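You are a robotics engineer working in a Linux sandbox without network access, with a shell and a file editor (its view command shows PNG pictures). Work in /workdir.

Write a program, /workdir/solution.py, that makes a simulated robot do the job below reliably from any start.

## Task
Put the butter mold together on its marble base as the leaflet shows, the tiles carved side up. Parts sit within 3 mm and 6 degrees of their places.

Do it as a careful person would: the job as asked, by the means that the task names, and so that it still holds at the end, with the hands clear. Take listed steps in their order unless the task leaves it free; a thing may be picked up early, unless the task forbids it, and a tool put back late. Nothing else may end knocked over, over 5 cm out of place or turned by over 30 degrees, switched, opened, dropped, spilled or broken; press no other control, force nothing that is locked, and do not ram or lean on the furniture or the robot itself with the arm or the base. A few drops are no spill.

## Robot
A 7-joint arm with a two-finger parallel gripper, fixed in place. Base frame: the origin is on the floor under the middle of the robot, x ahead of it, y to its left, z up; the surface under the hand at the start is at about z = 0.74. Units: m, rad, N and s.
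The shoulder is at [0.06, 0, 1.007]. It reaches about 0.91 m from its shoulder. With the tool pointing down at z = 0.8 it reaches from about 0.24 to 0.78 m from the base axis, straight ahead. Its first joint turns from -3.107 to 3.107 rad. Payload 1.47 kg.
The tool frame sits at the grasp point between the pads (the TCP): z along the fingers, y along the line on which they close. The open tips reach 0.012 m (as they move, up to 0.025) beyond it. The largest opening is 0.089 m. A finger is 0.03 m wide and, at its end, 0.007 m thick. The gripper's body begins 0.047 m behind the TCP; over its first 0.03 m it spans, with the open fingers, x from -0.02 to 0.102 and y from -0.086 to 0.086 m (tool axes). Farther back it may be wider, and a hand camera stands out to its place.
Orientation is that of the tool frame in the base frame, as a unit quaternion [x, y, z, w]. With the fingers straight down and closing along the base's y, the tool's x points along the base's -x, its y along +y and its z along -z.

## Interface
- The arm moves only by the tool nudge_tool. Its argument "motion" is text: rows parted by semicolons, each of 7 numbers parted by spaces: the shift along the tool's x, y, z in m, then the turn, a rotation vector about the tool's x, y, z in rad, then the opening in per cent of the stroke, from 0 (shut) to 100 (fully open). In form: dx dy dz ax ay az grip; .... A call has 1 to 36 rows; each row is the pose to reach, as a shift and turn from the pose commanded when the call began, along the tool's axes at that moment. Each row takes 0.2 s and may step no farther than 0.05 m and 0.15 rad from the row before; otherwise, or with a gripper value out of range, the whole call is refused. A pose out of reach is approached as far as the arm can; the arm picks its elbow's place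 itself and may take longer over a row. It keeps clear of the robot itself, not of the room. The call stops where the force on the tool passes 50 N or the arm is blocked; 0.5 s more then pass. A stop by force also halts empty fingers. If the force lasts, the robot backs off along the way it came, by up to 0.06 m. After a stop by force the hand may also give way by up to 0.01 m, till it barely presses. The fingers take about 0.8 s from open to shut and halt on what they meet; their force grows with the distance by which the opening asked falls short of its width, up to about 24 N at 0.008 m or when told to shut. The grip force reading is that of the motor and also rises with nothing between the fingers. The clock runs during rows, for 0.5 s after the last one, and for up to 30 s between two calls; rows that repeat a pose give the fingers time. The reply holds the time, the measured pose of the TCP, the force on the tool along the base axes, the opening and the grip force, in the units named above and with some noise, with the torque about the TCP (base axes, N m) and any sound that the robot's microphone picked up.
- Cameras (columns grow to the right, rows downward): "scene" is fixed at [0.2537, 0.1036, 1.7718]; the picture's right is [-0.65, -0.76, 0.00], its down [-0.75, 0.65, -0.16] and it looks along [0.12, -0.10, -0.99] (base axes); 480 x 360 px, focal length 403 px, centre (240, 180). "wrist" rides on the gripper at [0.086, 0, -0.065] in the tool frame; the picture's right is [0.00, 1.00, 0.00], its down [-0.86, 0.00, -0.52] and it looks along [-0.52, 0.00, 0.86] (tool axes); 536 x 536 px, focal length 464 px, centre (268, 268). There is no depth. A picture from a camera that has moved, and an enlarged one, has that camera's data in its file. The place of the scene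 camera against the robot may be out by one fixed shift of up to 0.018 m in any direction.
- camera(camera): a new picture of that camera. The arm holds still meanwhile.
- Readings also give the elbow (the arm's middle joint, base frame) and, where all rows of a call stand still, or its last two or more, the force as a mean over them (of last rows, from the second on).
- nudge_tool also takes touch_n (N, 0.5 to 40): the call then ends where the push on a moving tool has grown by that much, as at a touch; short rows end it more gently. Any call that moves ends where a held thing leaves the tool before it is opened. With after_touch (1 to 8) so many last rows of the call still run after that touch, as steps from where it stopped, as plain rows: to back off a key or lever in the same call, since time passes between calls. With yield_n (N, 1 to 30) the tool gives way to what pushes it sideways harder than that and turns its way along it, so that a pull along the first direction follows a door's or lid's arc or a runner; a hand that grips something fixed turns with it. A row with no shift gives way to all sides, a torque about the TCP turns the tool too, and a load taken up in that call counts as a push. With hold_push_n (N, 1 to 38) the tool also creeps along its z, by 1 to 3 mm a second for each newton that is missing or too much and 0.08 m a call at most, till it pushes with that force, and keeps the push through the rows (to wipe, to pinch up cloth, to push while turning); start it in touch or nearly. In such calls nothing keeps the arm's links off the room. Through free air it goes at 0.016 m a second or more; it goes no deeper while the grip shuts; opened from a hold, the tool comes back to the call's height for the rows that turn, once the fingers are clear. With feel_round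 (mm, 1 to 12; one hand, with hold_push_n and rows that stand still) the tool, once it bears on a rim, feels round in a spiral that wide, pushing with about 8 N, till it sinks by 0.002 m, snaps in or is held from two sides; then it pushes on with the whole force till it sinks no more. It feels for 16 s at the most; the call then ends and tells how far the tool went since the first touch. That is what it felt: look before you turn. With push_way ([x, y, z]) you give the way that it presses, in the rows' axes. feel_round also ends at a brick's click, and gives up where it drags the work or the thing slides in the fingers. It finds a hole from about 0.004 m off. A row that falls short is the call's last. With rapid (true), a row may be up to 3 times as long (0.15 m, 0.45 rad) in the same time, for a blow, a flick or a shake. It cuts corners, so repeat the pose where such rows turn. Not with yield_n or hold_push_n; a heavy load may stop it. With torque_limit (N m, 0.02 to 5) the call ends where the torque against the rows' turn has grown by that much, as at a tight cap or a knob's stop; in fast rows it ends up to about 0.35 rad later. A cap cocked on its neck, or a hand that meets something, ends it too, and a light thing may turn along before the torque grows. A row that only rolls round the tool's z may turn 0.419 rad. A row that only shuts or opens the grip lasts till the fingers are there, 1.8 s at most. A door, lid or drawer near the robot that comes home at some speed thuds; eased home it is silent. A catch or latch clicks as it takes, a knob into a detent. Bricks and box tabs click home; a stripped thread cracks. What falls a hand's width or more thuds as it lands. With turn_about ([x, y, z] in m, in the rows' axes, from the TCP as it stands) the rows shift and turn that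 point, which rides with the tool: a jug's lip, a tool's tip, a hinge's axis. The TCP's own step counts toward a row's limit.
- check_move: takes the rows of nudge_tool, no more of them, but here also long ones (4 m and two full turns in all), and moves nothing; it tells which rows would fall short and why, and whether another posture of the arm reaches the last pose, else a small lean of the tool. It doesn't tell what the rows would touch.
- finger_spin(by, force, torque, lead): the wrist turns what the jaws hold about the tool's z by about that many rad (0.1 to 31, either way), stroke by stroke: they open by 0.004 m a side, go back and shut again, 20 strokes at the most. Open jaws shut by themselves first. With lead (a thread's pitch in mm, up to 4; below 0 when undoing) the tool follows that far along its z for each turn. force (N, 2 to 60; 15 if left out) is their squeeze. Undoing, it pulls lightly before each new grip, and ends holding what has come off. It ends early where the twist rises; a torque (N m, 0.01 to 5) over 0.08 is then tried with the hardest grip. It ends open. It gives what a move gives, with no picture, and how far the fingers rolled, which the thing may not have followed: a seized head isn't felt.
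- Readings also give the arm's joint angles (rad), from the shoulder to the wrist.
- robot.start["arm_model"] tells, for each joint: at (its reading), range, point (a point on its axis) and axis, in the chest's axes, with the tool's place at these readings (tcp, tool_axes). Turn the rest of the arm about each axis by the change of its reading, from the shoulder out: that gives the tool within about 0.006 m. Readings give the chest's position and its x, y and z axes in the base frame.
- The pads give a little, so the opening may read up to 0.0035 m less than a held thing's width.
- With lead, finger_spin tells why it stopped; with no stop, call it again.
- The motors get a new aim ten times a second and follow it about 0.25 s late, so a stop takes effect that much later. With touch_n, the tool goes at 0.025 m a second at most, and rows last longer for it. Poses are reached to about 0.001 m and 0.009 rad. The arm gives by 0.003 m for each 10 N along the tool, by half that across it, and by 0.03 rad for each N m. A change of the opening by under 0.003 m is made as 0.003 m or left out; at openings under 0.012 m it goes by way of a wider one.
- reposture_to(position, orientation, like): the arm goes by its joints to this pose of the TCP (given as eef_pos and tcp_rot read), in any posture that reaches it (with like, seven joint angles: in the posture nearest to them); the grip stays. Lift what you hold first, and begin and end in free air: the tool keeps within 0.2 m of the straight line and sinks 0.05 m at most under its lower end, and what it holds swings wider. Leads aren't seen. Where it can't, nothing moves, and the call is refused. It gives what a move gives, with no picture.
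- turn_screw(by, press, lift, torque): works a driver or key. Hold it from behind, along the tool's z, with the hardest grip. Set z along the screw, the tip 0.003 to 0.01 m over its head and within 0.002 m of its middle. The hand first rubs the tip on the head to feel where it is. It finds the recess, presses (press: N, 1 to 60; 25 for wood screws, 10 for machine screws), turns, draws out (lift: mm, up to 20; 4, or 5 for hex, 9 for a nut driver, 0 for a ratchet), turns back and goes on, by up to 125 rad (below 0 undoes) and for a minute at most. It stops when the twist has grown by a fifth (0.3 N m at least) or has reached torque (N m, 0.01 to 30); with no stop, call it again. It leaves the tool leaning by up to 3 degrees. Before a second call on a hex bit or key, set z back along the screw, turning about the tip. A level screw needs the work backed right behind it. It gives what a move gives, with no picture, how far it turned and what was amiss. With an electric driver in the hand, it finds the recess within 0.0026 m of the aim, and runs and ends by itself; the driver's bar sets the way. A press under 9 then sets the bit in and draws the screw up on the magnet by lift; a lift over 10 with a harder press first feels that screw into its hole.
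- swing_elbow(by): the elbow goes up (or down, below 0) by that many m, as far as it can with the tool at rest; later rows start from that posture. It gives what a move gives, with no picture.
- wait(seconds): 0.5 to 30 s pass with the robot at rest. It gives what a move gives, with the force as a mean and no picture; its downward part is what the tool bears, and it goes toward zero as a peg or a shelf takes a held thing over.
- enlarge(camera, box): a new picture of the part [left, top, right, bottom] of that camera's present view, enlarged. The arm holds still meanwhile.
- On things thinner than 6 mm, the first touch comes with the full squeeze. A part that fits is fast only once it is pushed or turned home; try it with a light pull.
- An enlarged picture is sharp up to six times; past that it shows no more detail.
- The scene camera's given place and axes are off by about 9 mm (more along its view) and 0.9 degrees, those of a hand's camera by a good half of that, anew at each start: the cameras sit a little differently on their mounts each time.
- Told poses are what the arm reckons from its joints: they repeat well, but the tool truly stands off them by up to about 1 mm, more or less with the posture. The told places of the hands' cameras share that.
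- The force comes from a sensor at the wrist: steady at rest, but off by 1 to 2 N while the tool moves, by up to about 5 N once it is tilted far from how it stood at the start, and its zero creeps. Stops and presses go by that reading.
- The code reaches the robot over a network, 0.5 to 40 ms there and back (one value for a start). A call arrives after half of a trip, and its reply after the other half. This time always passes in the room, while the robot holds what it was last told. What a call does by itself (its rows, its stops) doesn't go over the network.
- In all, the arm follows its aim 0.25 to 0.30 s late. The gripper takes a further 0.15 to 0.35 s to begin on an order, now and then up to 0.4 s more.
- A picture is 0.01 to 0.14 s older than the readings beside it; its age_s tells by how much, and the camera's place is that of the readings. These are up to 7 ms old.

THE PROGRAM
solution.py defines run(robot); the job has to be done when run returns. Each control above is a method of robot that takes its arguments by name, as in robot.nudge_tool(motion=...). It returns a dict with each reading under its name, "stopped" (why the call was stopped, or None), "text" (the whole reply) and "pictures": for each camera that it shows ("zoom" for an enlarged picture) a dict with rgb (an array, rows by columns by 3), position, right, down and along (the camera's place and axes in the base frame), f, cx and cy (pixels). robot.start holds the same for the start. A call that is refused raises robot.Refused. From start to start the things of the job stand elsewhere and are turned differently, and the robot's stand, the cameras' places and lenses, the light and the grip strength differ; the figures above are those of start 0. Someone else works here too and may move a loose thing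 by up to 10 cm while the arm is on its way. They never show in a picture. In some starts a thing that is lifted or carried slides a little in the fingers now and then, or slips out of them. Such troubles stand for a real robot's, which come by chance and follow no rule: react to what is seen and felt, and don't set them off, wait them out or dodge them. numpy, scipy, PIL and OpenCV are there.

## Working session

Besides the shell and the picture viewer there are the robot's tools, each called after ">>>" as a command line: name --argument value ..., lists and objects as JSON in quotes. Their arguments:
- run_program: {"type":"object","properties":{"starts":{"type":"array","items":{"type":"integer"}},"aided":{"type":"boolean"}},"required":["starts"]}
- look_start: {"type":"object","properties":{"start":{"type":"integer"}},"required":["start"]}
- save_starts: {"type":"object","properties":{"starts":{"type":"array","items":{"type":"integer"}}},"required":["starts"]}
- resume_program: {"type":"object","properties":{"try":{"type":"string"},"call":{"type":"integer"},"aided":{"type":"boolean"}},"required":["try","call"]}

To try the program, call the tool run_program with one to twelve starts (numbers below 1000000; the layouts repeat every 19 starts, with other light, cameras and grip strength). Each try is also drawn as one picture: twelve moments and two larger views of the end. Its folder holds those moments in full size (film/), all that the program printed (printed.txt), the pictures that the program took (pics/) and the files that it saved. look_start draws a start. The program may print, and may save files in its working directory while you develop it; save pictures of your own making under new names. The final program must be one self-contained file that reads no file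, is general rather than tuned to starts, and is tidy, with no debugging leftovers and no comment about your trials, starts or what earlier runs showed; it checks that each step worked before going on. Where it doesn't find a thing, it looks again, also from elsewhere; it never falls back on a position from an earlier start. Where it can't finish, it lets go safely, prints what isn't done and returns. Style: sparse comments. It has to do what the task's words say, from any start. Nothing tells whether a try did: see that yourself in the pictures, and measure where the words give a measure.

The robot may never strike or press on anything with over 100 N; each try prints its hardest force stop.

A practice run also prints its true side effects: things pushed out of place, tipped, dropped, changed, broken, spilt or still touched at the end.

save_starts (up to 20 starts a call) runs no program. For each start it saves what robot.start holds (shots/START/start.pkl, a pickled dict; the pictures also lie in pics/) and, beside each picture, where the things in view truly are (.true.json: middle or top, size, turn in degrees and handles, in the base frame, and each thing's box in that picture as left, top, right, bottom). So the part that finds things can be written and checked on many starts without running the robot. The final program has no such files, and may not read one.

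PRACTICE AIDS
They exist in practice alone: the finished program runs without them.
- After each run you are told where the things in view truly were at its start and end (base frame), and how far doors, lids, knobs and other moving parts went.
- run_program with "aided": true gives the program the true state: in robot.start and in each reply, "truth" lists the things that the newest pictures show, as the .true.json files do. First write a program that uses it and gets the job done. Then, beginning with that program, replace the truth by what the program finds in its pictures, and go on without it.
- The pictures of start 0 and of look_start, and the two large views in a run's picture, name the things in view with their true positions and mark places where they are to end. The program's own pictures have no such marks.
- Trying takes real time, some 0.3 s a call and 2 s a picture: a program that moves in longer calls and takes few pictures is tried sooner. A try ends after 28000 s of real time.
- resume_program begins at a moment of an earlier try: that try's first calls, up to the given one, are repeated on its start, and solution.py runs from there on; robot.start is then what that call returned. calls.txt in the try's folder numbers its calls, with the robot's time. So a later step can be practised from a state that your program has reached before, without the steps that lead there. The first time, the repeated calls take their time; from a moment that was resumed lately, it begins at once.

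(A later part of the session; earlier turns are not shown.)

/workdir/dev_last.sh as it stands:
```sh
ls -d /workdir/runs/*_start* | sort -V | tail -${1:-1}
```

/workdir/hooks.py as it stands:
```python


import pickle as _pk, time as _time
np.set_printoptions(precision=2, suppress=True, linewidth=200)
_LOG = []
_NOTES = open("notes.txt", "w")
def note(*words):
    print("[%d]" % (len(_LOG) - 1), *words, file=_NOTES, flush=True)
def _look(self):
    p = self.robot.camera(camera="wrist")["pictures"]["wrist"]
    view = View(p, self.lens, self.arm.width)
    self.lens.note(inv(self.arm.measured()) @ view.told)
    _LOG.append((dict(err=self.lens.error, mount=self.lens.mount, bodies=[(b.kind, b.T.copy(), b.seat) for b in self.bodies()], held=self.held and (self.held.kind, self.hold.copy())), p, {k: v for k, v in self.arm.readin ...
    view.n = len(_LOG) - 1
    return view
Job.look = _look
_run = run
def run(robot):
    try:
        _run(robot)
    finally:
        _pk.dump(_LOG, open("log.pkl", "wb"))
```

```bash
cd /workdir; cat $(sh dev_last.sh)/notes.txt | cut -c1-420
```

```text
[15] lens [ 2.57 -0.21  1.   -2.78  1.    2.27] [432.17 -59.02 739.93]
[15] side [410.2  144.62 765.48] 0.99
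[15] side [374.89 289.64 764.79] 0.89
[15] presser [ 360.84 -424.06  769.85] 0.92
[15] end [ 538.28 -271.3   769.99] 0.76
[15] end [ 536.89 -311.29  770.  ] 0.76
[15] divider [ 534.03 -391.22  769.95] 0.72
[15] divider [ 535.24 -351.22  769.97] 0.67
[15] tile [536.78 274.16 749.33] 0.98
[15] tile [625.58  48.22 747.8 ] 0.97
[15] tile [558.69 191.59 749.29] 0.96
[15] clamp [ 348.22 -290.99  755.36] 0.92
[15] clamp [ 590.72 -145.5   755.2 ] 0.87
[15] tile [558.69 191.59 749.29] seat 1 cost 0.2 lean -0 t 41.6
[16]   seen [ 0.06 -0.36 -0.38 -4.75  0.16  2.99] 1.0
[16]   grip 40.9 27.6 [-0.2 -0.1  0.4] [0.469, 0.501, -0.106, 1.988, 0.08, 0.653, 1.859]
[17]   hold [-0.2   0.49  0.4  -1.64 -1.62  0.85] 0.87 156 wide [-0.27  0.48  0.47 -1.66 -2.58  0.89] 0.88
[17]   mold [ 0.02  0.33  0.42  0.7  -1.09 -0.21] 0.89 323
[17]   steer [  0.43   0.22 -55.01] [ 0.14  0.1  -0.04]
[18]   hold [ 0.08  0.15 -0.04 -0.27 -1.04 -2.3 ] 0.94 156 wide [ 0.19  0.16 -0.53 -0.76 24.52 -1.23] 0.67
[18]   mold [-0.52 -0.37  0.06  0.2  -0.04 -0.32] 0.94 158
[18]   steer [0.2  0.59 0.21] [ 0.18  0.06 -0.12]
[18]   down stopped in row 5: the force on the tool changed by as much as was asked; the commanded pose now lies on the row's line, as far along as the tool got 1.4 [0.  0.  0.6]
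[19]   mold [ 0.39 -0.21  0.08 -0.56  0.1   0.52] 0.98 349
[19]   seated [ -0.08  -0.33   0.59 -44.34 -23.79  -3.27] 0.69
[19] tile [625.58  48.22 747.8 ] seat 0 cost 0.4 lean 0 t 77.1
[20]   seen [-0.42  0.54  0.56  0.73  4.3  -4.05] 1.0
[20]   grip 40.9 27.5 [0.  0.  0.2] [0.257, 0.592, -0.185, 1.836, 0.152, 0.721, 1.421]
[21]   hold [ 0.05  0.5  -0.22 -1.03  6.61  0.14] 0.82 158 wide [ 0.14  0.5  -0.31 -1.    8.96  0.25] 0.8
[21]   mold [-0.43  0.58 -0.64 -0.17 -0.2  -0.13] 0.93 270
[21]   steer [ -0.79  -0.63 -54.67] [ 0.4   0.   -0.23]
[22]   hold [ 0.03  0.13  0.09  0.04  6.4  -1.59] 0.85 158 wide [-0.05  0.06  0.76  0.19 31.46  0.22] 0.91
[22]   mold [ 0.25  0.1   0.32 -1.31 -0.36 -0.11] 0.84 221
[22]   steer [0.38 0.18 0.12] [ 0.35  0.44 -0.25]
[23]   hold [-0.02  0.01 -0.04 -0.41  1.4  -1.66] 0.85 158 wide [ 0.03  0.01 -0.07 -0.38  2.56 -1.9 ] 0.86
[23]   mold [ 0.    0.25  0.12 -1.54 -0.62 -0.34] 0.84 218
[23]   steer [0.53 0.27 0.25] [-0.3  -0.2  -0.38]
[23]   down stopped in row 5: the force on the tool changed by as much as was asked; the commanded pose now lies on the row's line, as far along as the tool got 1.9 [-0.4  0.   0.6]
[23]   felt [-1.1 -2.2 -1.3] 0.6 [-0.9  4.2  8.5] time: 114.5
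eef_pos: [0.4511, -0.1031, 0.788]
tcp_rot: [0.855, -0.519, -0.006, 0.003]
force: [-0.9, 4.2, 8.5]
mean force: [-0.43, 0.45, 7.47]
torque: [0.04, -0.27, -0.34]
grip_width: 0.0409
finger_force: 27.6
joint angles: [0.058, 0.138, -0.307, 2.473, 0.073, 0.552, 0.782]
elbow: [0.151, -0.0109, 1.2901]
joints allow a turn about the tool's z of: [2.967, -3.84]
the tool went since the first touch:
[24]   mold [-0.74  1.61 -0.46  0.    1.24 -0.32] 0.72 439
[24]   seated [-1.53  0.32  2.34 -7.13 17.24 17.04] 0.91
[24] tile [536.78 274.16 749.33] seat 2 cost 0.4 lean 0 t 117.6
[25]   seen [ 0.03 -0.87 -0.27 -4.66  0.41 -1.89] 0.96
[25]   grip 41.300000000000004 27.6 [-0.1  0.1  0.3] [0.475, 0.539, 0.052, 1.909, -0.047, 0.696, 0.904]
[26]   hold [-0.58  0.52  0.46  0.87  0.46 -2.02] 0.48 158 wide [-2.08  0.46  0.18  1.83  6.16 -3.83] 0.87
[26]   mold [-0.87  0.12  0.06 -0.81 -0.89 -2.52] 0.82 330
[26]   steer [  2.2   -1.21 -51.51] [ 0.56 -0.01 -0.25]
[27]   hold [-0.03  0.17  0.01  1.43  1.16 -1.69] 0.94 157 wide [-0.03  0.17  0.01  1.45  1.34 -1.63] 0.94
[27]   mold [-0.26 -0.08  0.44 -0.89 -0.04  1.73] 0.56 329
[27]   steer [ 0.56 -0.21  1.41] [-0.16  0.05  0.18]
[27]   down stopped in row 5: the force on the tool changed by as much as was asked; the commanded pose now lies on the row's line, as far along as the tool got 1.8 [-0.1  0.2  0.6]
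[27]   felt [-2.9 -0.5 -1. ] 0.8 [  4.8 -11.2   7. ] time: 153.2
eef_pos: [0.4074, -0.0204, 0.789]
tcp_rot: [0.849, -0.528, 0.001, -0.003]
force: [4.8, -11.2, 7.0]
mean force: [0.42, -0.2, 7.58]
torque: [-0.24, 0.05, 0.25]
grip_width: 0.0413
finger_force: 27.9
joint angles: [0.148, -0.038, -0.209, 2.691, -0.007, 0.482, 1.058]
elbow: [0.1011, -0.0051, 1.302]
joints allow a turn about the tool's z of: [1.92, -4.014]
the tool went since the first touch
[28]   mold [0.26 0.55 0.62 0.46 0.9  5.74] 0.39 353
[28]   seated [ -1.27  -0.52   2.21 -53.53  11.34  -5.66] 0.08
[28] side [410.2  144.62 765.48] seat 0 cost 0.0 lean 0 t 156.4
[29]   seen [-0.27 -0.12 -1.15  1.22  0.74 -1.15] 1.0
[29]   grip 13.2 27.8 [-0.3 -0.1  0.2] [0.438, 0.035, -0.047, 2.573, 0.031, 0.536, 0.302]
[30]   hold [-0.15  0.29  0.    0.2  -3.33  0.4 ] 0.85 113 wide [-0.21  0.28  0.03  0.23 -5.7   0.49] 0.83
[30]   mold [ 1.1   2.23  0.32  0.01 -0.26  7.38] 0.68 416
[30]   steer [  1.82  -4.98 -35.02] [-0.62 -0.87  0.46]
[31]   hold [-0.01 -0.03 -0.04 -0.15 -0.24  0.28] 0.85 113 wide [-0.01 -0.03 -0.04 -0.16 -0.37  0.28] 0.85
[31]   mold [-0.03 -0.04  0.07 -0.01  0.17  1.78] 0.7 339
[31]   steer [0.05 0.25 0.38] [-0.25  0.09  0.54]
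[32]   hold [ 0.03  0.   -0.   -0.14 -0.26  0.03] 0.83 113 wide [ 0.03  0.   -0.   -0.15 -0.42  0.03] 0.84
[32]   mold [-0.03  0.15  0.26  1.07  1.07  2.59] 0.78 334
[32]   steer [-0.68 -0.59 -0.14] [-0.24  0.06  0.16]
[33]   hold [ 0.03 -0.01 -0.03 -0.21  0.09  0.1 ] 0.81 113 wide [ 0.03 -0.01 -0.03 -0.22  0.11  0.11] 0.81
[33]   mold [-0.02 -0.2   0.03 -0.14  0.4  -1.82] 0.71 343
[33]   steer [0.2  0.3  0.16] [-0.24  0.07  0.1 ]
[33]   down stopped in row 10: the force on the tool changed by as much as was asked; the commanded pose now lies on the row's line, as far along as the tool got -0.7 [0.7 0.8 0.1]
[34]   mold [-0.19  0.1  -0.15  0.06 -0.32  0.01] 0.67 482
[34]   seated [-0.25  0.65 -0.68 10.06  0.82 -1.74] 0.92
[34] side [374.89 289.64 764.79] seat 1 cost 0.0 lean -0 t 181.8
[35]   seen [ 0.35 -0.25 -0.16  0.11 -2.11 -3.51] 0.95
[35]   grip 12.9 28.3 [-0.1 -0.2  0.1] [0.627, 0.185, 0.119, 2.402, -0.045, 0.559, -0.848]
[36]   hold [ 0.35  0.27  0.13  0.54 -3.17  1.05] 0.84 108 wide [ 0.35  0.27  0.1   0.54 -4.17  0.96] 0.84
[36]   mold [-0.23 -0.02 -0.49 -1.11 -0.18 -1.5 ] 0.72 845
[36]   steer [  0.56   0.31 -52.46] [-0.01 -0.43 -0.02]
[37]   hold [ 0.09  0.02 -0.06 -0.13  0.22 -0.21] 0.9 108 wide [ 0.1   0.02 -0.07 -0.13  0.36 -0.2 ] 0.91
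[37]   mold [-0.1   0.13  0.21  0.49  0.44  1.02] 0.58 570
[37]   steer [-0.74  0.31 -0.23] [ 0.05  0.18 -0.16]
[38]   hold [ 0.    0.   -0.02 -0.29 -0.11 -0.07] 0.91 108 wide [ 0.    0.   -0.02 -0.29 -0.14 -0.07] 0.91
[38]   mold [-0.13 -0.18  0.24  0.43  0.16 -0.12] 0.67 563
[38]   steer [ 0.7   0.06 -0.21] [ 0.05  0.17 -0.18]
[39]   hold [ 0.03  0.   -0.01 -0.17  0.08  0.03] 0.88 108 wide [ 0.04  0.   -0.01 -0.17  0.21  0.04] 0.89
[39]   mold [ 0.15  0.17  0.03 -0.19  0.54 -1.18] 0.71 568
[39]   steer [-0.78  0.15 -0.09] [ 0.07  0.14 -0.24]
[40]   hold [-0.    0.01  0.01 -0.2  -0.23 -0.17] 0.91 108 wide [-0.    0.01  0.02 -0.21 -0.26 -0.17] 0.91
[40]   mold [-0.12  0.14  0.09  0.65  0.17  0.75] 0.66 565
[40]   steer [ 0.73  0.19 -0.67] [ 0.07  0.13 -0.2 ]
[40]   down stopped in row 11: the force on the tool changed by as much as was asked; the commanded pose now lies on the row's line, as far along as the tool got -0.3 [-0.1 -0.1 -0.4]
[41]   mold [-0.05 -0.22 -0.12 -0.92 -0.01 -0.15] 0.77 852
[41]   seated [-0.21 -0.04 -0.7   2.06  0.46  0.04] 0.94
[41] end [ 538.28 -271.3   769.99] seat 0 cost 0.0 lean 0 t 212.6
[42]   seen [-0.88  0.24  1.1  -7.22 -9.51 -9.99] 0.76
[42]   grip 9.2 28.0 [-0.3 -0.1  0.2] [-0.265, 0.504, -0.274, 1.883, 0.188, 0.787, -0.604]
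[43]   hold [ 0.19  0.31  0.59  4.72 -4.11  0.69] 0.88 112 wide [ 0.09  0.31  0.7   4.98 -5.21  0.66] 0.89
[43]   mold [ 0.14 -0.42 -0.33  0.83 -0.49  1.94] 0.9 959
[43]   steer [  1.08   1.18 -36.04] [-0.13 -0.22  0.29]
[44]   hold [-0.09  0.07  0.09  2.77 -1.02  0.17] 0.96 112 wide [-0.12  0.06  0.13  2.77 -1.37  0.2 ] 0.96
[44]   mold [ 0.21  0.26  0.09  0.74 -0.78 -0.61] 0.76 739
[44]   steer [-0.18  0.83  0.47] [-0.24 -0.39  0.35]
[45]   hold [-0.01  0.01  0.01  0.83 -0.14  0.1 ] 0.96 112 wide [-0.02  0.01  0.01  0.83 -0.18  0.09] 0.96
[45]   mold [ 0.15 -0.09 -0.16  1.28 -0.74  0.69] 0.8 737
[45]   steer [-1.19  0.11  0.25] [-0.27 -0.4  -0.12]
[46]   hold [ 0.    0.   -0.02 -0.02 -0.04  0.28] 0.97 112 wide [ 0.    0.   -0.02 -0.01 -0.04  0.28] 0.97
[46]   mold [ 0.19 -0.04  0.13  0.95 -0.6   0.24] 0.79 741
[46]   steer [-0.26 -0.59  0.2 ] [-0.23  0.32 -0.09]
[46]   down stopped in row 27: the force on the tool changed by as much as was asked; the commanded pose now lies on the row's line, as far along as the tool got 1.2 [ 0.3 -0.2  0.8]
[47]   mold [ 0.07  0.19 -0.25  0.2   0.26 -0.88] 0.85 908
[47]   seated [ 1.53  0.35 -1.71  0.24 -1.37  1.54] 0.73
[47] end [ 536.89 -311.29  770.  ] seat 1 cost 0.0 lean 0 t 239.8
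[48]   seen [ 1.19 -0.07  1.46  6.51  4.61 -8.71] 0.77
[48]   grip 9.2 27.2 [0.  0.2 0.4] [-0.333, 0.574, -0.278, 1.792, 0.213, 0.813, -0.679]
[49]   hold [ 0.08  0.4   0.31 -1.37  3.26  1.47] 0.88 112 wide [ 0.23  0.4   1.27 -1.59 -3.15  1.55] 0.91
[49]   mold [-0.41 -0.25  0.02  0.64  0.46 -2.05] 0.79 959
[49]   steer [  1.21   0.61 -35.93] [-0.05  0.19 -0.18]
[50]   hold [-0.16  0.01  0.33 -0.79  3.73  0.01] 0.9 112 wide [-0.54  0.01  0.91 -0.91  8.98 -0.1 ] 0.96
[50]   mold [0.24 0.06 0.18 0.3  0.55 0.58] 0.8 741
[50]   steer [ 0.26 -0.12  1.02] [-0.1   0.36 -0.11]
[50]   down stopped in row 27: the force on the tool changed by as much as was asked; the commanded pose now lies on the row's line, as far along as the tool got 1.4 [0.1 0.4 0.5]
[51]   mold [-0.09 -0.    0.03  0.93  0.21 -0.33] 0.79 900
[51]   seated [  2.59  -0.05  -1.97   1.96 -30.36   0.06] 0.83
[51] divider [ 535.24 -351.22  769.97] seat 0 cost 0.0 lean -0 t 264.0
[52]   seen [-0.88  0.01 -0.93  9.83 31.86 -5.59] 0.77
[52]   grip 5.0 26.6 [0.1 0.2 0.4] [-0.394, 0.658, -0.281, 1.665, 0.204, 0.878, -0.714]
[53]   hold [-0.08  0.33 -0.26 -0.49  2.73 -0.28] 0.79 70 wide [ 2.3   0.48 -2.54 -0.07  4.64  0.71] 0.92
[53]   mold [ 0.25  0.12  0.04  0.92 -0.59  0.77] 0.86 1237
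[53]   steer [ -1.75  -0.39 -38.55] [-0.03  0.21  0.38]
[54]   hold [-0.03 -0.02  0.05  1.83 -0.36  0.22] 0.96 72 wide [-0.6  -0.06  0.92  1.13  6.61  0.02] 0.96
[54]   mold [-0.18 -0.07 -0.12  1.67 -0.73 -0.44] 0.76 940
[54]   steer [0.22 0.11 0.4 ] [-0.12  0.16 -0.07]
[54]   down stopped in row 27: the force on the tool changed by as much as was asked; the commanded pose now lies on the row's line, as far along as the tool got 2.7 [1.4 0.4 0.7]
[54]   felt [ 0.5 -1.4 -1. ] 1.7 [-9.5  5.2  9.3] time: 304.8
eef_pos: [0.4387, -0.0841, 0.8067]
tcp_rot: [0.975, 0.22, -0.012, 0.005]
force: [-9.5, 5.2, 9.3]
mean force: [-0.6, 0.76, 7.84]
torque: [0.16, 0.08, 0.21]
grip_width: 0.0053
finger_force: 26.4
joint angles: [-0.08, 0.038, -0.131, 2.52, -0.024, 0.602, -0.634]
elbow: [0.1221, -0.0119, 1.2981]
joints allow a turn about the tool's z of: [3.665, -2.443]
the tool went since the first touch: 
[54]   down stopped in row 2: the force on the tool changed by as much as was asked; the commanded pose now lies on the row's line, as far along as the tool got 1.6 [-0.7  0.7  0.9]
[54]   felt [-3.8 -0.2 -0.2] 1.4 [-0.1 -0.1  0. ] time: 313.3
eef_pos: [0.4348, -0.0845, 0.8064]
tcp_rot: [0.975, 0.222, -0.006, 0.007]
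force: [-0.1, -0.1, 0.0]
mean force: [-1.11, 0.88, 7.71]
torque: [0.01, -0.01, 0.0]
grip_width: 0.005
finger_force: 26.3
joint angles: [-0.084, 0.019, -0.133, 2.548, -0.026, 0.579, -0.641]
elbow: [0.1173, -0.0119, 1.299]
joints allow a turn about the tool's z of: [3.665, -2.269]
the tool went since the first touc
[55]   mold [-0.17  0.21  0.08  0.34 -0.41 -1.32] 0.28 1168
[55]   seated [  0.02   0.69   0.57   7.47  -4.36 -19.9 ] 0.63
[55] divider [ 534.03 -391.22  769.95] seat 1 cost 0.0 lean -0 t 316.0
[56]   seen [  3.29  -0.13   3.42  -7.28 -19.18  -3.94] 0.74
[56]   grip 5.0 26.5 [-0.1  0.4  0.4] [-0.471, 0.698, -0.269, 1.593, 0.237, 0.862, -0.801]
[57]   hold [-0.46  0.49 -0.05  1.13 -2.14  1.61] 0.84 69 wide [-2.58  0.37  2.89 -0.15 17.63  0.55] 0.84
[57]   mold [ -0.18   3.63   0.24   1.95   0.92 -16.47] 0.74 1258
[57]   steer [ -2.54  -1.34 -35.65] [-0.46 -0.29 -0.99]
[58]   hold [-0.08  0.02  0.16 -0.09 -3.56 -0.67] 0.91 69 wide [-0.3   0.    0.37 -0.07 -4.86 -0.74] 0.93
[58]   mold [-0.16  0.21 -0.22  2.75  0.21 -0.98] 0.71 953
[58]   steer [-0.24  0.19  0.36] [ 0.36 -0.52 -0.05]
[59]   hold [-0.06  0.02 -0.05 -0.66 -0.26 -0.74] 0.87 69 wide [ 0.15  0.03 -0.36 -0.35 -3.67 -0.73] 0.87
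[59]   mold [ 0.19 -0.03  0.18  2.54  0.44  0.59] 0.7 959
[59]   steer [-0.25  0.17  0.05] [ 0.45  0.21 -0.07]
[60]   hold [-0.04  0.   -0.06  0.64  1.03 -0.41] 0.87 69 wide [-0.43 -0.03  0.51  0.23  7.52 -0.46] 0.87
[60]   mold [-0.1  -0.02 -0.19  2.56  0.5   0.52] 0.68 952
[60]   steer [-0.34  0.05  0.22] [-0.3   0.28 -0.04]
[60]   down stopped in row 3: the force on the tool changed by as much as was asked; the commanded pose now lies on the row's line, as far along as the tool got 51.5 [0.2 0.1 0.5]
[60]   felt [  0.5   0.3 -47.8] 3.7 [-0.1 -0.1  0.2] time: 343.3
eef_pos: [0.417, -0.0415, 0.8107]
tcp_rot: [0.975, 0.222, 0.016, 0.002]
force: [-0.1, -0.1, 0.2]
mean force: [-0.37, 0.55, 4.47]
torque: [0.0, -0.01, -0.01]
grip_width: 0.005
finger_force: 26.3
joint angles: [-0.049, -0.086, -0.072, 2.665, 0.003, 0.529, -0.571]
elbow: [0.087, -0.005, 1.3029]
joints allow a turn about the tool's z of: [3.665, -2.443]
the tool went since the first touch:
[60]   down stopped in row 3: the force on the tool changed by as much as was asked; the commanded pose now lies on the row's line, as far along as the tool got 3.7 [0.  0.1 0.5]
[60]   felt [-2.7 -1.7 -0.5] 3.2 [-2.4 -4.5  7. ] time: 361.5
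eef_pos: [0.4145, -0.0431, 0.8102]
tcp_rot: [0.97, 0.241, 0.019, -0.002]
force: [-2.4, -4.5, 7.0]
mean force: [-0.87, -0.34, 7.76]
torque: [-0.02, 0.01, -0.08]
grip_width: 0.0053
finger_force: 26.8
joint angles: [-0.047, -0.093, -0.082, 2.674, 0.023, 0.524, -0.635]
elbow: [0.085, -0.0051, 1.3042]
joints allow a turn about the tool's z of: [3.665, -2.443]
the tool went since the first t
[60]   down stopped in row 2: the force on the tool changed by as much as was asked; the commanded pose now lies on the row's line, as far along as the tool got 3.2 [ 0.1 -2.5  0.6]
[60]   felt [-1.  -2.2  0.1] 3.3 [-0.1  0.   0. ] time: 368.5
eef_pos: [0.4135, -0.0452, 0.8103]
tcp_rot: [0.971, 0.238, 0.019, -0.005]
force: [-0.1, 0.0, 0.0]
mean force: [-0.9, -1.77, 7.86]
torque: [-0.03, -0.03, -0.02]
grip_width: 0.005
finger_force: 26.3
joint angles: [-0.049, -0.093, -0.087, 2.676, 0.031, 0.527, -0.642]
elbow: [0.085, -0.0061, 1.3041]
joints allow a turn about the tool's z of: [3.665, -2.443]
the tool went since the first to
[60]   down stopped in row 2: the force on the tool changed by as much as was asked; the commanded pose now lies on the row's line, as far along as the tool got 3.3 [0.2 0.  0.3]
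```

```bash
cd /workdir; ls; wc -l src/*.py hooks.py dev*.py; cat mk.sh; cat src/10_geom.py src/20_parts.py
```

```text
dev.py
dev_bundle.py
dev_find.py
dev_last.sh
dev_lay.py
dev_meas.py
dev_montage.py
dev_plan.py
dev_tile.py
hooks.py
mk.sh
pics
runs
shots
solution.py
src
start0
v
  164 src/10_geom.py
  153 src/20_parts.py
  226 src/30_vision.py
  181 src/35_find.py
  126 src/40_arm.py
  190 src/45_plan.py
  292 src/50_job.py
   38 src/expbase.py
   22 hooks.py
   35 dev.py
   34 dev_bundle.py
   23 dev_find.py
   21 dev_lay.py
   70 dev_meas.py
   15 dev_montage.py
   19 dev_plan.py
    8 dev_tile.py
 1617 total
cd /workdir; cat src/[1-9]*.py > solution.py; [ "$1" = final ] || cat hooks.py >> solution.py; python3 -c "import ast;ast.parse(open('solution.py').read())"
"""Assembles the butter mold: model-based vision with the wrist camera, guarded insertions."""
from functools import lru_cache
from itertools import permutations, product

import cv2
import numpy as np
from scipy.optimize import least_squares
from scipy.spatial.transform import Rotation

MM = 0.001
X, Y, Z = np.eye(3)


# ---------------------------------------------------------------- geometry

def wrap(a):
    return (a + np.pi) % (2 * np.pi) - np.pi


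def rot(v):
    return cv2.Rodrigues(np.asarray(v, float))[0]


def rotvec(R):
    return Rotation.from_matrix(R).as_rotvec()


def nearest_rotation(M):
    U, _, V = np.linalg.svd(M)
    return U @ V


def pose(p=(0, 0, 0), R=None):
    T = np.eye(4)
    T[:3, 3] = p
    if R is not None:
        T[:3, :3] = R
    return T


def upright(x, y, z, yaw=0.0):
    return pose((x, y, z), rot(Z * yaw))


def inv(T):
    return pose(-T[:3, :3].T @ T[:3, 3], T[:3, :3].T)


def apply(T, points):
    return np.asarray(points) @ T[:3, :3].T + T[:3, 3]


def twist(v):
    return pose(v[:3], rot(v[3:6]))


def untwist(T):
    return np.r_[T[:3, 3], rotvec(T[:3, :3])]


def shifted(T, d):
    return pose(T[:3, 3] + d, T[:3, :3])


def unit(v):
    return v / np.maximum(np.linalg.norm(v, axis=-1, keepdims=True), 1e-12)


def heading(T):
    return np.arctan2(T[1, 0], T[0, 0])


def box_corners(boxes):
    return boxes[:, np.array([[i, j, k] for i in (0, 1) for j in (0, 1) for k in (0, 1)]), np.arange(3)]


class Shape:
    """A rigid body, given in mm, as solid boxes and as points along the edges that show in a picture."""

    def __init__(self, step=1.7):
        self.step, self._rows, self._boxes, self._cores = step, [], [], []

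    def edge(self, a, b, n1, n2, radius=0.0, kind=0, margin=0.8):
        a, b = np.array(a, float), np.array(b, float)
        length = np.linalg.norm(b - a)
        along = (b - a) / length
        count = max(1, int(length / self.step + 0.371))
        for s in margin + (length - 2 * margin) * (np.arange(count) + 0.5) / count:
            self._rows.append(np.r_[(a + s * along) * MM, along, n1, n2, radius * MM, kind])

    def solid(self, lo, hi, rounding=0.0):
        self._boxes.append(np.array([lo, hi], float) * MM)
        self._cores.append(np.array([np.add(lo, rounding), np.subtract(hi, rounding)]) * MM)

    def box(self, lo, hi, radius=0.0):
        self.solid(lo, hi, 0.3 * radius)
        ends = np.array([np.array(lo) + radius, np.array(hi) - radius], float)
        for k in range(3):
            i, j = (k + 1) % 3, (k + 2) % 3
            for si in (0, 1):
                for sj in (0, 1):
                    a, b = ends.copy()
                    a[i] = b[i] = ends[si, i]
                    a[j] = b[j] = ends[sj, j]
                    self.edge(a, b, np.eye(3)[i] * (2 * si - 1), np.eye(3)[j] * (2 * sj - 1), radius, int(radius > 0))

    def prism(self, outline, z0, z1):
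        """Edges of an upright prism whose outline runs anticlockwise."""
        pts = np.c_[outline, np.zeros(len(outline))]
        normals = [np.cross(unit(b - a), Z) for a, b in zip(pts, np.roll(pts, -1, 0))]
        for i, (a, b) in enumerate(zip(pts, np.roll(pts, -1, 0))):
            self.edge(a + z1 * Z, b + z1 * Z, normals[i], Z)
            self.edge(a + z0 * Z, b + z0 * Z, normals[i], -Z)
            if np.cross(normals[i - 1], normals[i])[2] > 0:
                self.edge(a + z0 * Z, a + z1 * Z, normals[i - 1], normals[i])

    def rim(self, outline, z, normal=Z):
        pts = np.c_[outline, np.full(len(outline), z)]
        for a, b in zip(pts, np.roll(pts, -1, 0)):
            self.edge(a, b, normal, normal)

    def hole(self, x, y, z, radius, normal=Z):
        for a in np.arange(16) * np.pi / 8:
            c, s = np.cos(a), np.sin(a)
            self._rows.append(np.r_[np.array([x + radius * c, y + radius * s, z]) * MM, -s, c, 0, normal, normal, 0, 0])

    def pin(self, x, y, z0, z1, radius):
        self.solid((x - 0.7 * radius, y - 0.7 * radius, z0), (x + 0.7 * radius, y + 0.7 * radius, z1))
        for side in (1, -1):
            self.edge((x, y, z0), (x, y, z1), X, X, side * radius, 2)

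    def done(self):
        rows = np.array(self._rows).reshape(-1, 14)
        self.points, self.along, self.n1, self.n2 = (rows[:, i:i + 3] for i in (0, 3, 6, 9))
        self.radius, self.kind = rows[:, 12], rows[:, 13]
        self.boxes, self.cores = np.array(self._boxes), np.array(self._cores)
        self.lo, self.hi = self.boxes[:, 0].min(0), self.boxes[:, 1].max(0)
        return self

    def contour(self, eye):
        """Edge points and their directions as seen from a point in the body's own frame."""
        ray = unit(eye - self.points)
        f1, f2 = (ray * self.n1).sum(1), (ray * self.n2).sum(1)
        out = unit(np.cross(self.along, ray))
        out *= np.where((self.kind == 1) & ((out * (self.n1 + self.n2)).sum(1) < 0), -1, 1)[:, None]
        crease = (self.kind == 1) & (np.minimum(f1, f2) > 0.15) & (self.radius < 1.1 * MM)
        out[crease] = unit(self.n1 + self.n2)[crease]
        keep = np.select([self.kind == 0, self.kind == 1], [np.maximum(f1, f2) > 0.05, crease | (f1 * f2 < 0)], True)
        keep &= np.abs((ray * self.along).sum(1)) < 0.97
        return (self.points + out * self.radius[:, None])[keep], self.along[keep]

    def hides(self, eye, points, grow=0.0):
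        """Which of the points lie behind this body, all in the body's own frame."""
        d = points - eye
        d = np.where(np.abs(d) < 1e-9, 1e-9, d)[:, None]
        boxes = self.boxes if grow > 0 else self.cores
        t0, t1 = (boxes[:, 0] - grow - eye) / d, (boxes[:, 1] + grow - eye) / d
        near, far = np.minimum(t0, t1).max(2), np.maximum(t0, t1).min(2)
        return ((near < far) & (far > 0) & (near < 1 - 4 * max(grow, 0) / np.linalg.norm(d, axis=2))).any(1)


def rectangle(x, y, hx, hy):
    return [(x - hx, y - hy), (x + hx, y - hy), (x + hx, y + hy), (x - hx, y + hy)]


# ---------------------------------------------------------------- the kit (mm; origin under the middle)

SLAB_TOP, RECESS_DEPTH, PITCH, PIN_X, PIN_Y, END_X, WALL = 22.0, 4.0, 47.0, 89.0, 27.5, 72.5, 48.0


def base_shape():
    s = Shape(2.5)
    s.solid((-120, -60, 0), (120, 60, SLAB_TOP - RECESS_DEPTH))
    s.rim(rectangle(0, 0, 120, 60), SLAB_TOP)
    for i in (-1, 0, 1):
        s.rim(rectangle(i * PITCH, 0, 21, 21), SLAB_TOP)
    for i in (-1, 1):
        s.solid((-120, min(21 * i, 60 * i), 0), (120, max(21 * i, 60 * i), SLAB_TOP))
        s.solid((min(68 * i, 120 * i), -60, 0), (max(68 * i, 120 * i), 60, SLAB_TOP))
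        for j in (-1, 1):
            s.pin(i * PIN_X, j * PIN_Y, SLAB_TOP, SLAB_TOP + 11, 2.75)
            s.solid((i * PIN_X - 1.5, j * PIN_Y - 1.5, SLAB_TOP), (i * PIN_X + 1.5, j * PIN_Y + 1.5, SLAB_TOP + 14))
    return s.done()


def side_shape():
    """The grooves face -y."""
    s = Shape()
    grooves = [(-END_X, 4.95), (-PITCH / 2, 2.9), (PITCH / 2, 2.9), (END_X, 4.95)]
    outline = [(-99, -6.5)]
    for x, half in grooves:
        outline += [(x - half, -6.5), (x - half, -2.7), (x + half, -2.7), (x + half, -6.5)]
    s.prism(outline + [(99, -6.5), (99, 6.5), (-99, 6.5)], 0, WALL)
    s.solid((-99, -2.7, 0), (99, 6.5, WALL))
    cuts = [-99] + [x + k * half for x, half in grooves for k in (-1, 1)] + [99]
    for x0, x1 in zip(cuts[::2], cuts[1::2]):
        s.solid((x0, -6.5, 0), (x1, 6.5, WALL))
    for i in (-1, 1):
        s.hole(i * PIN_X, 0, WALL, 3.15)
        s.hole(i * PIN_X, 0, 0, 3.15, -Z)
    return s.done()


def block_shape(x, y, z, radius, step=1.2):
    s = Shape(step)
    s.box((-x / 2, -y / 2, 0), (x / 2, y / 2, z), radius)
    return s.done()


def clamp_shape():
    s = Shape(1.2)
    s.box((-34, -6, 18), (34, 6, 30), 1.9)
    for i in (-1, 1):
        s.pin(i * PIN_Y, 0, 2, 18, 2.8)
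        s.solid((i * PIN_Y - 1.5, -1.5, 0), (i * PIN_Y + 1.5, 1.5, 2))
    return s.done()


def presser_shape():
    s = Shape()
    for i in (-1, 0, 1):
        s.box((i * PITCH - 20.3, -20.3, 0), (i * PITCH + 20.3, 20.3, 40), 1.5)
    s.box((-70, -11, 40), (70, 11, 58), 4.0)
    return s.done()


def holder_shape():
    s = Shape(3.0)
    s.solid((-120, -40, 0), (120, 40, 16))
    s.rim(rectangle(0, 0, 120, 40), 16)
    return s.done()


SHAPES = {
    "base": base_shape(),
    "holder": holder_shape(),
    "tile": block_shape(40.8, 40.8, 16, 1.0),
    "side": side_shape(),
    "end": block_shape(48.6, 9, 48, 0.8),
    "divider": block_shape(48.6, 5, 48, 0.6),
    "clamp": clamp_shape(),
    "presser": presser_shape(),
}


def spun(kind, axis, angle=np.pi):
    middle = Z * SHAPES[kind].hi[2] / 2
    return pose(middle) @ pose(R=rot(axis * angle)) @ pose(-middle)


SYMMETRIES = {
    "tile": [spun("tile", Z, k * np.pi / 2) for k in range(4)],
    "side": [np.eye(4), spun("side", Y)],
    "end": [np.eye(4)] + [spun("end", axis) for axis in (X, Y, Z)],
    "divider": [np.eye(4)] + [spun("divider", axis) for axis in (X, Y, Z)],
    "clamp": [np.eye(4), spun("clamp", Z)],
    "presser": [np.eye(4), spun("presser", Z)],
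}

# The leaflet's steps: each kind's seats (x, y, z over the slab, turn) and how far a part slides in.
STEPS = {
    "tile": ([(i * PITCH, 0, -RECESS_DEPTH, 0) for i in (-1, 0, 1)], RECESS_DEPTH),
    "side": ([(0, PIN_Y, 0, 0), (0, -PIN_Y, 0, np.pi)], 14.0),
    "end": ([(i * END_X, 0, 0, np.pi / 2) for i in (-1, 1)], WALL),
    "divider": ([(i * PITCH / 2, 0, 0, np.pi / 2) for i in (-1, 1)], WALL),
    "clamp": ([(i * PIN_X, 0, WALL - 18, np.pi / 2) for i in (-1, 1)], 18.0),
    "presser": ([(0, 0, 16 - RECESS_DEPTH, 0)], WALL - 16 + RECESS_DEPTH),
}

# Ways in which a part can lie: the body axis that points up, and the size and middle of what is then on top.
UP = {"+z": np.eye(3), "-z": rot(X * np.pi), "+y": rot(X * np.pi / 2), "-y": rot(-X * np.pi / 2),
      "+x": rot(-Y * np.pi / 2), "-x": rot(Y * np.pi / 2)}
LIES = {"tile": ("+z", "+y"), "side": ("+z", "+y", "-y"), "end": ("+z", "+y", "+x"), "divider": ("+z", "+y", "+x"),
        "clamp": ("+z", "+y", "-z"), "presser": ("+z", "+y", "-z")}


def lying(kind, up):
    """The pose of a part that lies on the level z = 0 with its top face over the origin; that face's size and height."""
    boxes = SHAPES[kind].boxes
    corners = box_corners(boxes) @ UP[up].T
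    bulky = corners[np.prod(boxes[:, 1] - boxes[:, 0], axis=1) > 1e-6]
    top = bulky[bulky[..., 2].max(1) > bulky[..., 2].max() - MM].reshape(-1, 3)
    floor, lo, hi = corners[..., 2].min(), top.min(0), top.max(0)
    return pose((-(lo[0] + hi[0]) / 2, -(lo[1] + hi[1]) / 2, -floor), UP[up]), (hi - lo)[:2], hi[2] - floor


def tip_reach(opening):
    return np.interp(opening / MM, [0, 13, 30.7, 40.8, 48.8, 57.9, 70.7, 88.8],
                     [24.5, 25.5, 25.3, 24.4, 23.2, 21.7, 18.6, 12.5]) * MM


def hand_shape(opening):
    """The gripper in the tool frame; its first six boxes are the fingers."""
    s, half, tip = Shape(), opening / MM / 2, tip_reach(opening) / MM
    for x, thick, z0, z1 in ((15, 7.5, tip - 17, tip), (16, 14, tip - 38, tip - 17), (16, 24, tip - 58, tip - 38)):
        s.solid((-x, half, z0), (x, half + thick, z1))
        s.solid((-x, -half - thick, z0), (x, -half, z1))
    span = np.interp(half, [10, 27.5, 44.5], [60, 74, 86])
    s.solid((-12, -span, -90), (12, span, tip - 58))
    s.solid((-26, -50, -85), (26, 50, -47))
    s.solid((-54, -54, -170), (46, 54, -85))
    s.solid((70, -18, -110), (114, 18, -62))
    return s.done()


class Body:
    def __init__(self, kind, T, shape=None):
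        self.kind, self.shape, self.T, self.seat = kind, shape or SHAPES[kind], T, None

    @property
    def centre(self):
        return apply(self.T, (self.shape.lo + self.shape.hi) / 2)


    @property
    def corners(self):
        return apply(self.T, box_corners(self.shape.boxes))
```

```bash
cd /workdir; cat src/30_vision.py
```

```text
# ---------------------------------------------------------------- pictures and edge fitting

def sample(image, uv):
    uv = np.asarray(uv, np.float32)
    flat = uv.reshape(1, -1, 2)
    parts = [cv2.remap(image, flat[:, i:i + 30000], None, cv2.INTER_LINEAR, borderMode=cv2.BORDER_REPLICATE)[0]
             for i in range(0, flat.shape[1], 30000)]
    return np.concatenate(parts or [np.zeros(0)]).reshape(uv.shape[:-1] + image.shape[2:])


def edge_field(image):
    """Edge strength from 0 to 1, with twice the angle of the edge's normal as its phase."""
    gx, gy = (cv2.Sobel(image, cv2.CV_32F, i, 1 - i, scale=0.25) for i in (1, 0))
    field = (gx * gx - gy * gy).sum(2) + 2j * (gx * gy).sum(2)
    size = np.abs(field) + 1e-6
    return (field / size * np.tanh(np.sqrt(size) / (image.mean(2) + 20) / 0.15)).astype(np.complex64)


class Lens:
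    """What is learnt about the wrist camera: its place on the tool, its error, the table's colour."""

    def __init__(self):
        self.mount, self.error, self.white = np.eye(4), np.eye(4), np.zeros(2)
        self._mounts = []

    def note(self, mount):
        self._mounts.append(mount)
        mean = np.mean(self._mounts, 0)
        self.mount = pose(mean[:3, 3], nearest_rotation(mean[:3, :3]))

    def balance(self, views):
        chroma = np.concatenate([v.chroma[::6, ::6].reshape(-1, 2) for v in views])
        light = np.concatenate([v.image[::6, ::6].max(2).ravel() for v in views])
        usable = light < 250
        self.white = np.median(chroma[usable & (light > np.median(light[usable]))], 0)


class View:
    def __init__(self, picture, lens, opening):
        self.lens, self.f = lens, picture["f"]
        self.middle = np.array([picture["cx"], picture["cy"]]) - 0.5
        axes = np.stack([picture["right"], picture["down"], picture["along"]], 1)
        self.told = pose(picture["position"], nearest_rotation(axes))
        self.image = cv2.GaussianBlur(np.asarray(picture["rgb"], np.float32), (0, 0), 0.7)
        self.chroma = -np.diff(np.log(cv2.GaussianBlur(self.image, (0, 0), 0.7) + 3), axis=2)
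        self.size = np.array(self.image.shape[1::-1])
        self.hand_shape = hand_shape(opening)
        self.hand_shape.boxes = self.hand_shape.boxes[:6]
        self._bins = {}

    @property
    def T(self):
        return self.told @ self.lens.error

    @property
    def tool(self):
        return self.told @ inv(self.lens.mount)

    @property
    def fingers(self):
        return Body("hand", self.tool, self.hand_shape)

    @property
    def wood(self):
        a, b = np.moveaxis(self.chroma - self.lens.white, 2, 0)
        return np.clip((np.minimum(a + b, 3 * a) - 0.2) / 0.2, 0, 1).astype(np.float32)

    def project(self, points):
        P = apply(inv(self.T), points)
        return P[..., :2] / np.maximum(P[..., 2:], 1e-3) * self.f + self.middle

    def shows(self, points, blockers=(), border=4):
        uv, eye = self.project(points), self.T[:3, 3]
        seen = ((uv > border) & (uv < self.size - 1 - border)).all(1)
        for body, grow in [(b, 0.4 * MM) for b in blockers] + [(self.fingers, 1.5 * MM)]:
            back = inv(body.T)
            seen[seen] = ~body.shape.hides(apply(back, eye), apply(back, points[seen]), grow)
        return seen

    def mask(self, bodies):
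        """1 where neither the fingers nor these bodies cover the picture."""
        free = np.ones(self.image.shape[:2], np.uint8)
        for body in list(bodies) + [self.fingers]:
            for corners in apply(body.T, box_corners(body.shape.boxes + [[-2 * MM], [2 * MM]])):
                uv = np.clip(self.project(corners), -4000, 4000)
                cv2.fillConvexPoly(free, cv2.convexHull(uv.astype(np.int32)), 0)
        return free

    def bins(self, slack):
        """Edge strength in eight directions, widened by some pixels."""
        if slack not in self._bins:
            field = edge_field(self.image)
            size = np.abs(field) + 1e-6
            disc = cv2.getStructuringElement(cv2.MORPH_ELLIPSE, (2 * slack + 1,) * 2)
            layers = (size * np.maximum((field * np.exp(-0.25j * np.pi * k)).real / size, 0) ** 3 for k in range(8))
            self._bins[slack] = np.array([cv2.GaussianBlur(cv2.dilate(m.astype(np.float32), disc), (0, 0), 1.0)
                                          for m in layers])
        return self._bins[slack]

    def outline(self, bodies, blockers=()):
        """Visible edge points of the bodies, their pixels and the edges' normals in the picture."""
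        points, along = [], []
        for body in bodies:
            eye = apply(inv(body.T), self.T[:3, 3])
            P, D = body.shape.contour(eye)
            keep = ~body.shape.hides(eye, P, -0.15 * MM)
            P, D = apply(body.T, P[keep]), D[keep] @ body.T[:3, :3].T
            keep = self.shows(P, [b for b in list(bodies) + list(blockers) if b is not body])
            points.append(P[keep])
            along.append(D[keep])
        points, along = np.concatenate(points), np.concatenate(along)
        uv = self.project(points)
        tangent = unit(self.project(points + 1e-4 * along) - uv)
        return points, uv, np.c_[-tangent[:, 1], tangent[:, 0]]

    def match(self, uv, normal, spread):
        """Offsets in pixels to the likeliest edge along each normal, and whether there is one."""
        steps = np.arange(-np.ceil(2 * spread + 1), np.ceil(2 * spread + 1) + 0.1, 0.5)
        line = uv[:, None] + normal[:, None] * steps[None, :, None]
        across = np.c_[-normal[:, 1], normal[:, 0]][:, None]
        profile = sum(sample(self.image, line + s * across) for s in (-1.5, 0, 1.5)) / 3
        slope = np.linalg.norm(profile[:, 2:] - profile[:, :-2], axis=2)
        left, mid, right, steps = slope[:, :-2], slope[:, 1:-1], slope[:, 2:], steps[2:-2]
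        contrast = mid / (profile[:, 2:-2].mean(2) + 20)
        peak = (mid >= right) & (mid > left) & (contrast > 0.035)
        merit = peak * np.minimum(contrast, 0.2) * np.exp(-(steps / spread) ** 2 / 2)
        best = np.arange(len(uv)), merit.argmax(1)
        a, b, c = left[best], mid[best], right[best]
        return steps[best[1]] + 0.25 * (a - c) / np.minimum(a - 2 * b + c, -1e-9), merit[best] > 0.003

    def jacobian(self, points, normal, frame):
        """How far the edge points move along their normals for a small twist in the frame."""
        P = apply(inv(self.T), points)
        g = np.c_[normal, -(normal * P[:, :2]).sum(1) / P[:, 2]] * self.f / P[:, 2:]
        g = g @ self.T[:3, :3].T @ frame[:3, :3]
        return np.c_[g, np.cross(apply(inv(frame), points), g)]


def moved(bodies, D):
    return [Body(b.kind, D @ b.T, b.shape) for b in bodies]


def search(bodies, views, frame, reach, blockers=(), slack=2):
    """The twist in the frame, on a grid within reach, that best lays the bodies' edges on the pictures'."""
    sets = []
    for view in views:
        points, _, normal = view.outline(bodies, blockers)
        if len(points) >= 10:
            pick = np.linspace(0, len(points) - 1, min(len(points), 160)).astype(int)
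            sets.append((view, points[pick], normal[pick]))
    if not sets:
        return np.eye(4)
    rate = np.max([np.percentile(np.abs(v.jacobian(P, n, frame)), 85, axis=0) for v, P, n in sets], 0)
    counts = np.ceil(np.array(reach) * rate / (slack + 1.5)).astype(int)
    while np.prod(2 * counts + 1.0) > 25000:
        counts[counts.argmax()] -= 1
    grid = np.stack(np.meshgrid(*[np.linspace(-r, r, 2 * c + 1) if c else [0.0] for r, c in zip(reach, counts)]), -1)
    grid = grid.reshape(-1, 6)
    turns = Rotation.from_rotvec(grid[:, 3:]).as_matrix().astype(np.float32)
    score = np.zeros(len(grid))
    for view, points, normal in sets:
        C = (inv(view.T) @ frame).astype(np.float32)
        P = apply(inv(frame), points).astype(np.float32) @ (C[:3, :3] @ turns).transpose(0, 2, 1)
        P += apply(C, grid[:, :3]).astype(np.float32)[:, None]
        uv = np.clip(P[..., :2] / P[..., 2:] * view.f + view.middle + 0.5, 0, view.size - 1).astype(int)
        k = np.round(np.arctan2(normal[:, 1], normal[:, 0]) * 8 / np.pi).astype(int) % 8
        score += view.bins(slack)[k, uv[..., 1], uv[..., 0]].sum(1)
    score *= 1 - 0.04 * np.linalg.norm(grid / np.maximum(reach, 1e-9), axis=1)
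    return frame @ twist(grid[score.argmax()]) @ inv(frame)


class Fit:
    """Moves the bodies as one until their edges lie on those in the pictures.

    sigma is the uncertainty of their pose as a twist in the frame; D is the move found, support the share of
    their visible edge points that then lie on an edge, count the number of those points.
    """

    def __init__(self, bodies, views, frame, sigma, blockers=(), reach=None, spreads=(3.0, 2.0, 1.4, 1.2)):
        D = np.eye(4) if reach is None else search(bodies, views, frame, reach, blockers)
        prior = np.diag(1 / np.square(sigma))
        for spread in spreads + (None,):
            H, b, hits = np.zeros((6, 6)), np.zeros(6), [np.zeros(0, bool)]
            for view in views:
                points, uv, normal = view.outline(moved(bodies, D), blockers)
                if len(points) < 10:
                    continue
                offset, found = view.match(uv, normal, spread or 1.0)
                hits.append(found & (np.abs(offset) < 0.9))
                J = view.jacobian(points, normal, frame)
                weight = found / (1 + (offset / (0.35 * (spread or 1.0))) ** 2) * min(1, 300 / len(points)) / 2
                H += J.T @ (J * weight[:, None])
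                b += J.T @ (weight * np.where(found, offset, 0))
            if spread:
                step = np.linalg.solve(H + prior, b - prior @ untwist(inv(frame) @ D @ frame))
                D = frame @ twist(step) @ inv(frame) @ D
        hits = np.concatenate(hits)
        self.D, self.information, self.count = D, H, len(hits)
        self.support = hits.mean() if len(hits) else 0.0
        self.twist = untwist(inv(frame) @ D @ frame)


def calibrate(lens, base, views):
    """Solves for the camera's error and the base's pose from pictures of the base."""
    for reach in ([0.012, 0.012, 0, 0, 0, 0.03], None):
        seen = []
        for view in views:
            frame = shifted(base.T, Z * SLAB_TOP * MM)
            fit = Fit([base], [view], frame, [0.02, 0.02, 0.01, 0.03, 0.03, 0.05], reach=reach)
            if fit.support > 0.45 and fit.count > 200:
                cover = np.linalg.inv(fit.information + np.eye(6)) + np.diag([0.3 * MM] * 3 + [0.0012] * 3) ** 2
                seen.append((view, inv(view.T) @ fit.D @ frame, np.linalg.cholesky(np.linalg.inv(cover)).T))
        if len(seen) < 4:
            return False

        def misfit(x):
            rows = [W @ untwist(inv(frame @ twist(x[6:])) @ v.told @ twist(x[:6]) @ T) for v, T, W in seen]
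            level = (frame @ twist(x[6:]))[2, :2] / 0.002
            return np.r_[np.concatenate(rows), x[:3] / 0.006, x[3:6] / 0.012, level]

        x = least_squares(misfit, np.r_[untwist(lens.error), np.zeros(6)], loss="soft_l1", x_scale=MM).x
        lens.error, top = twist(x[:6]), frame @ twist(x[6:])
        base.T = upright(*top[:3, 3] - Z * SLAB_TOP * MM, heading(top))
    return True
```

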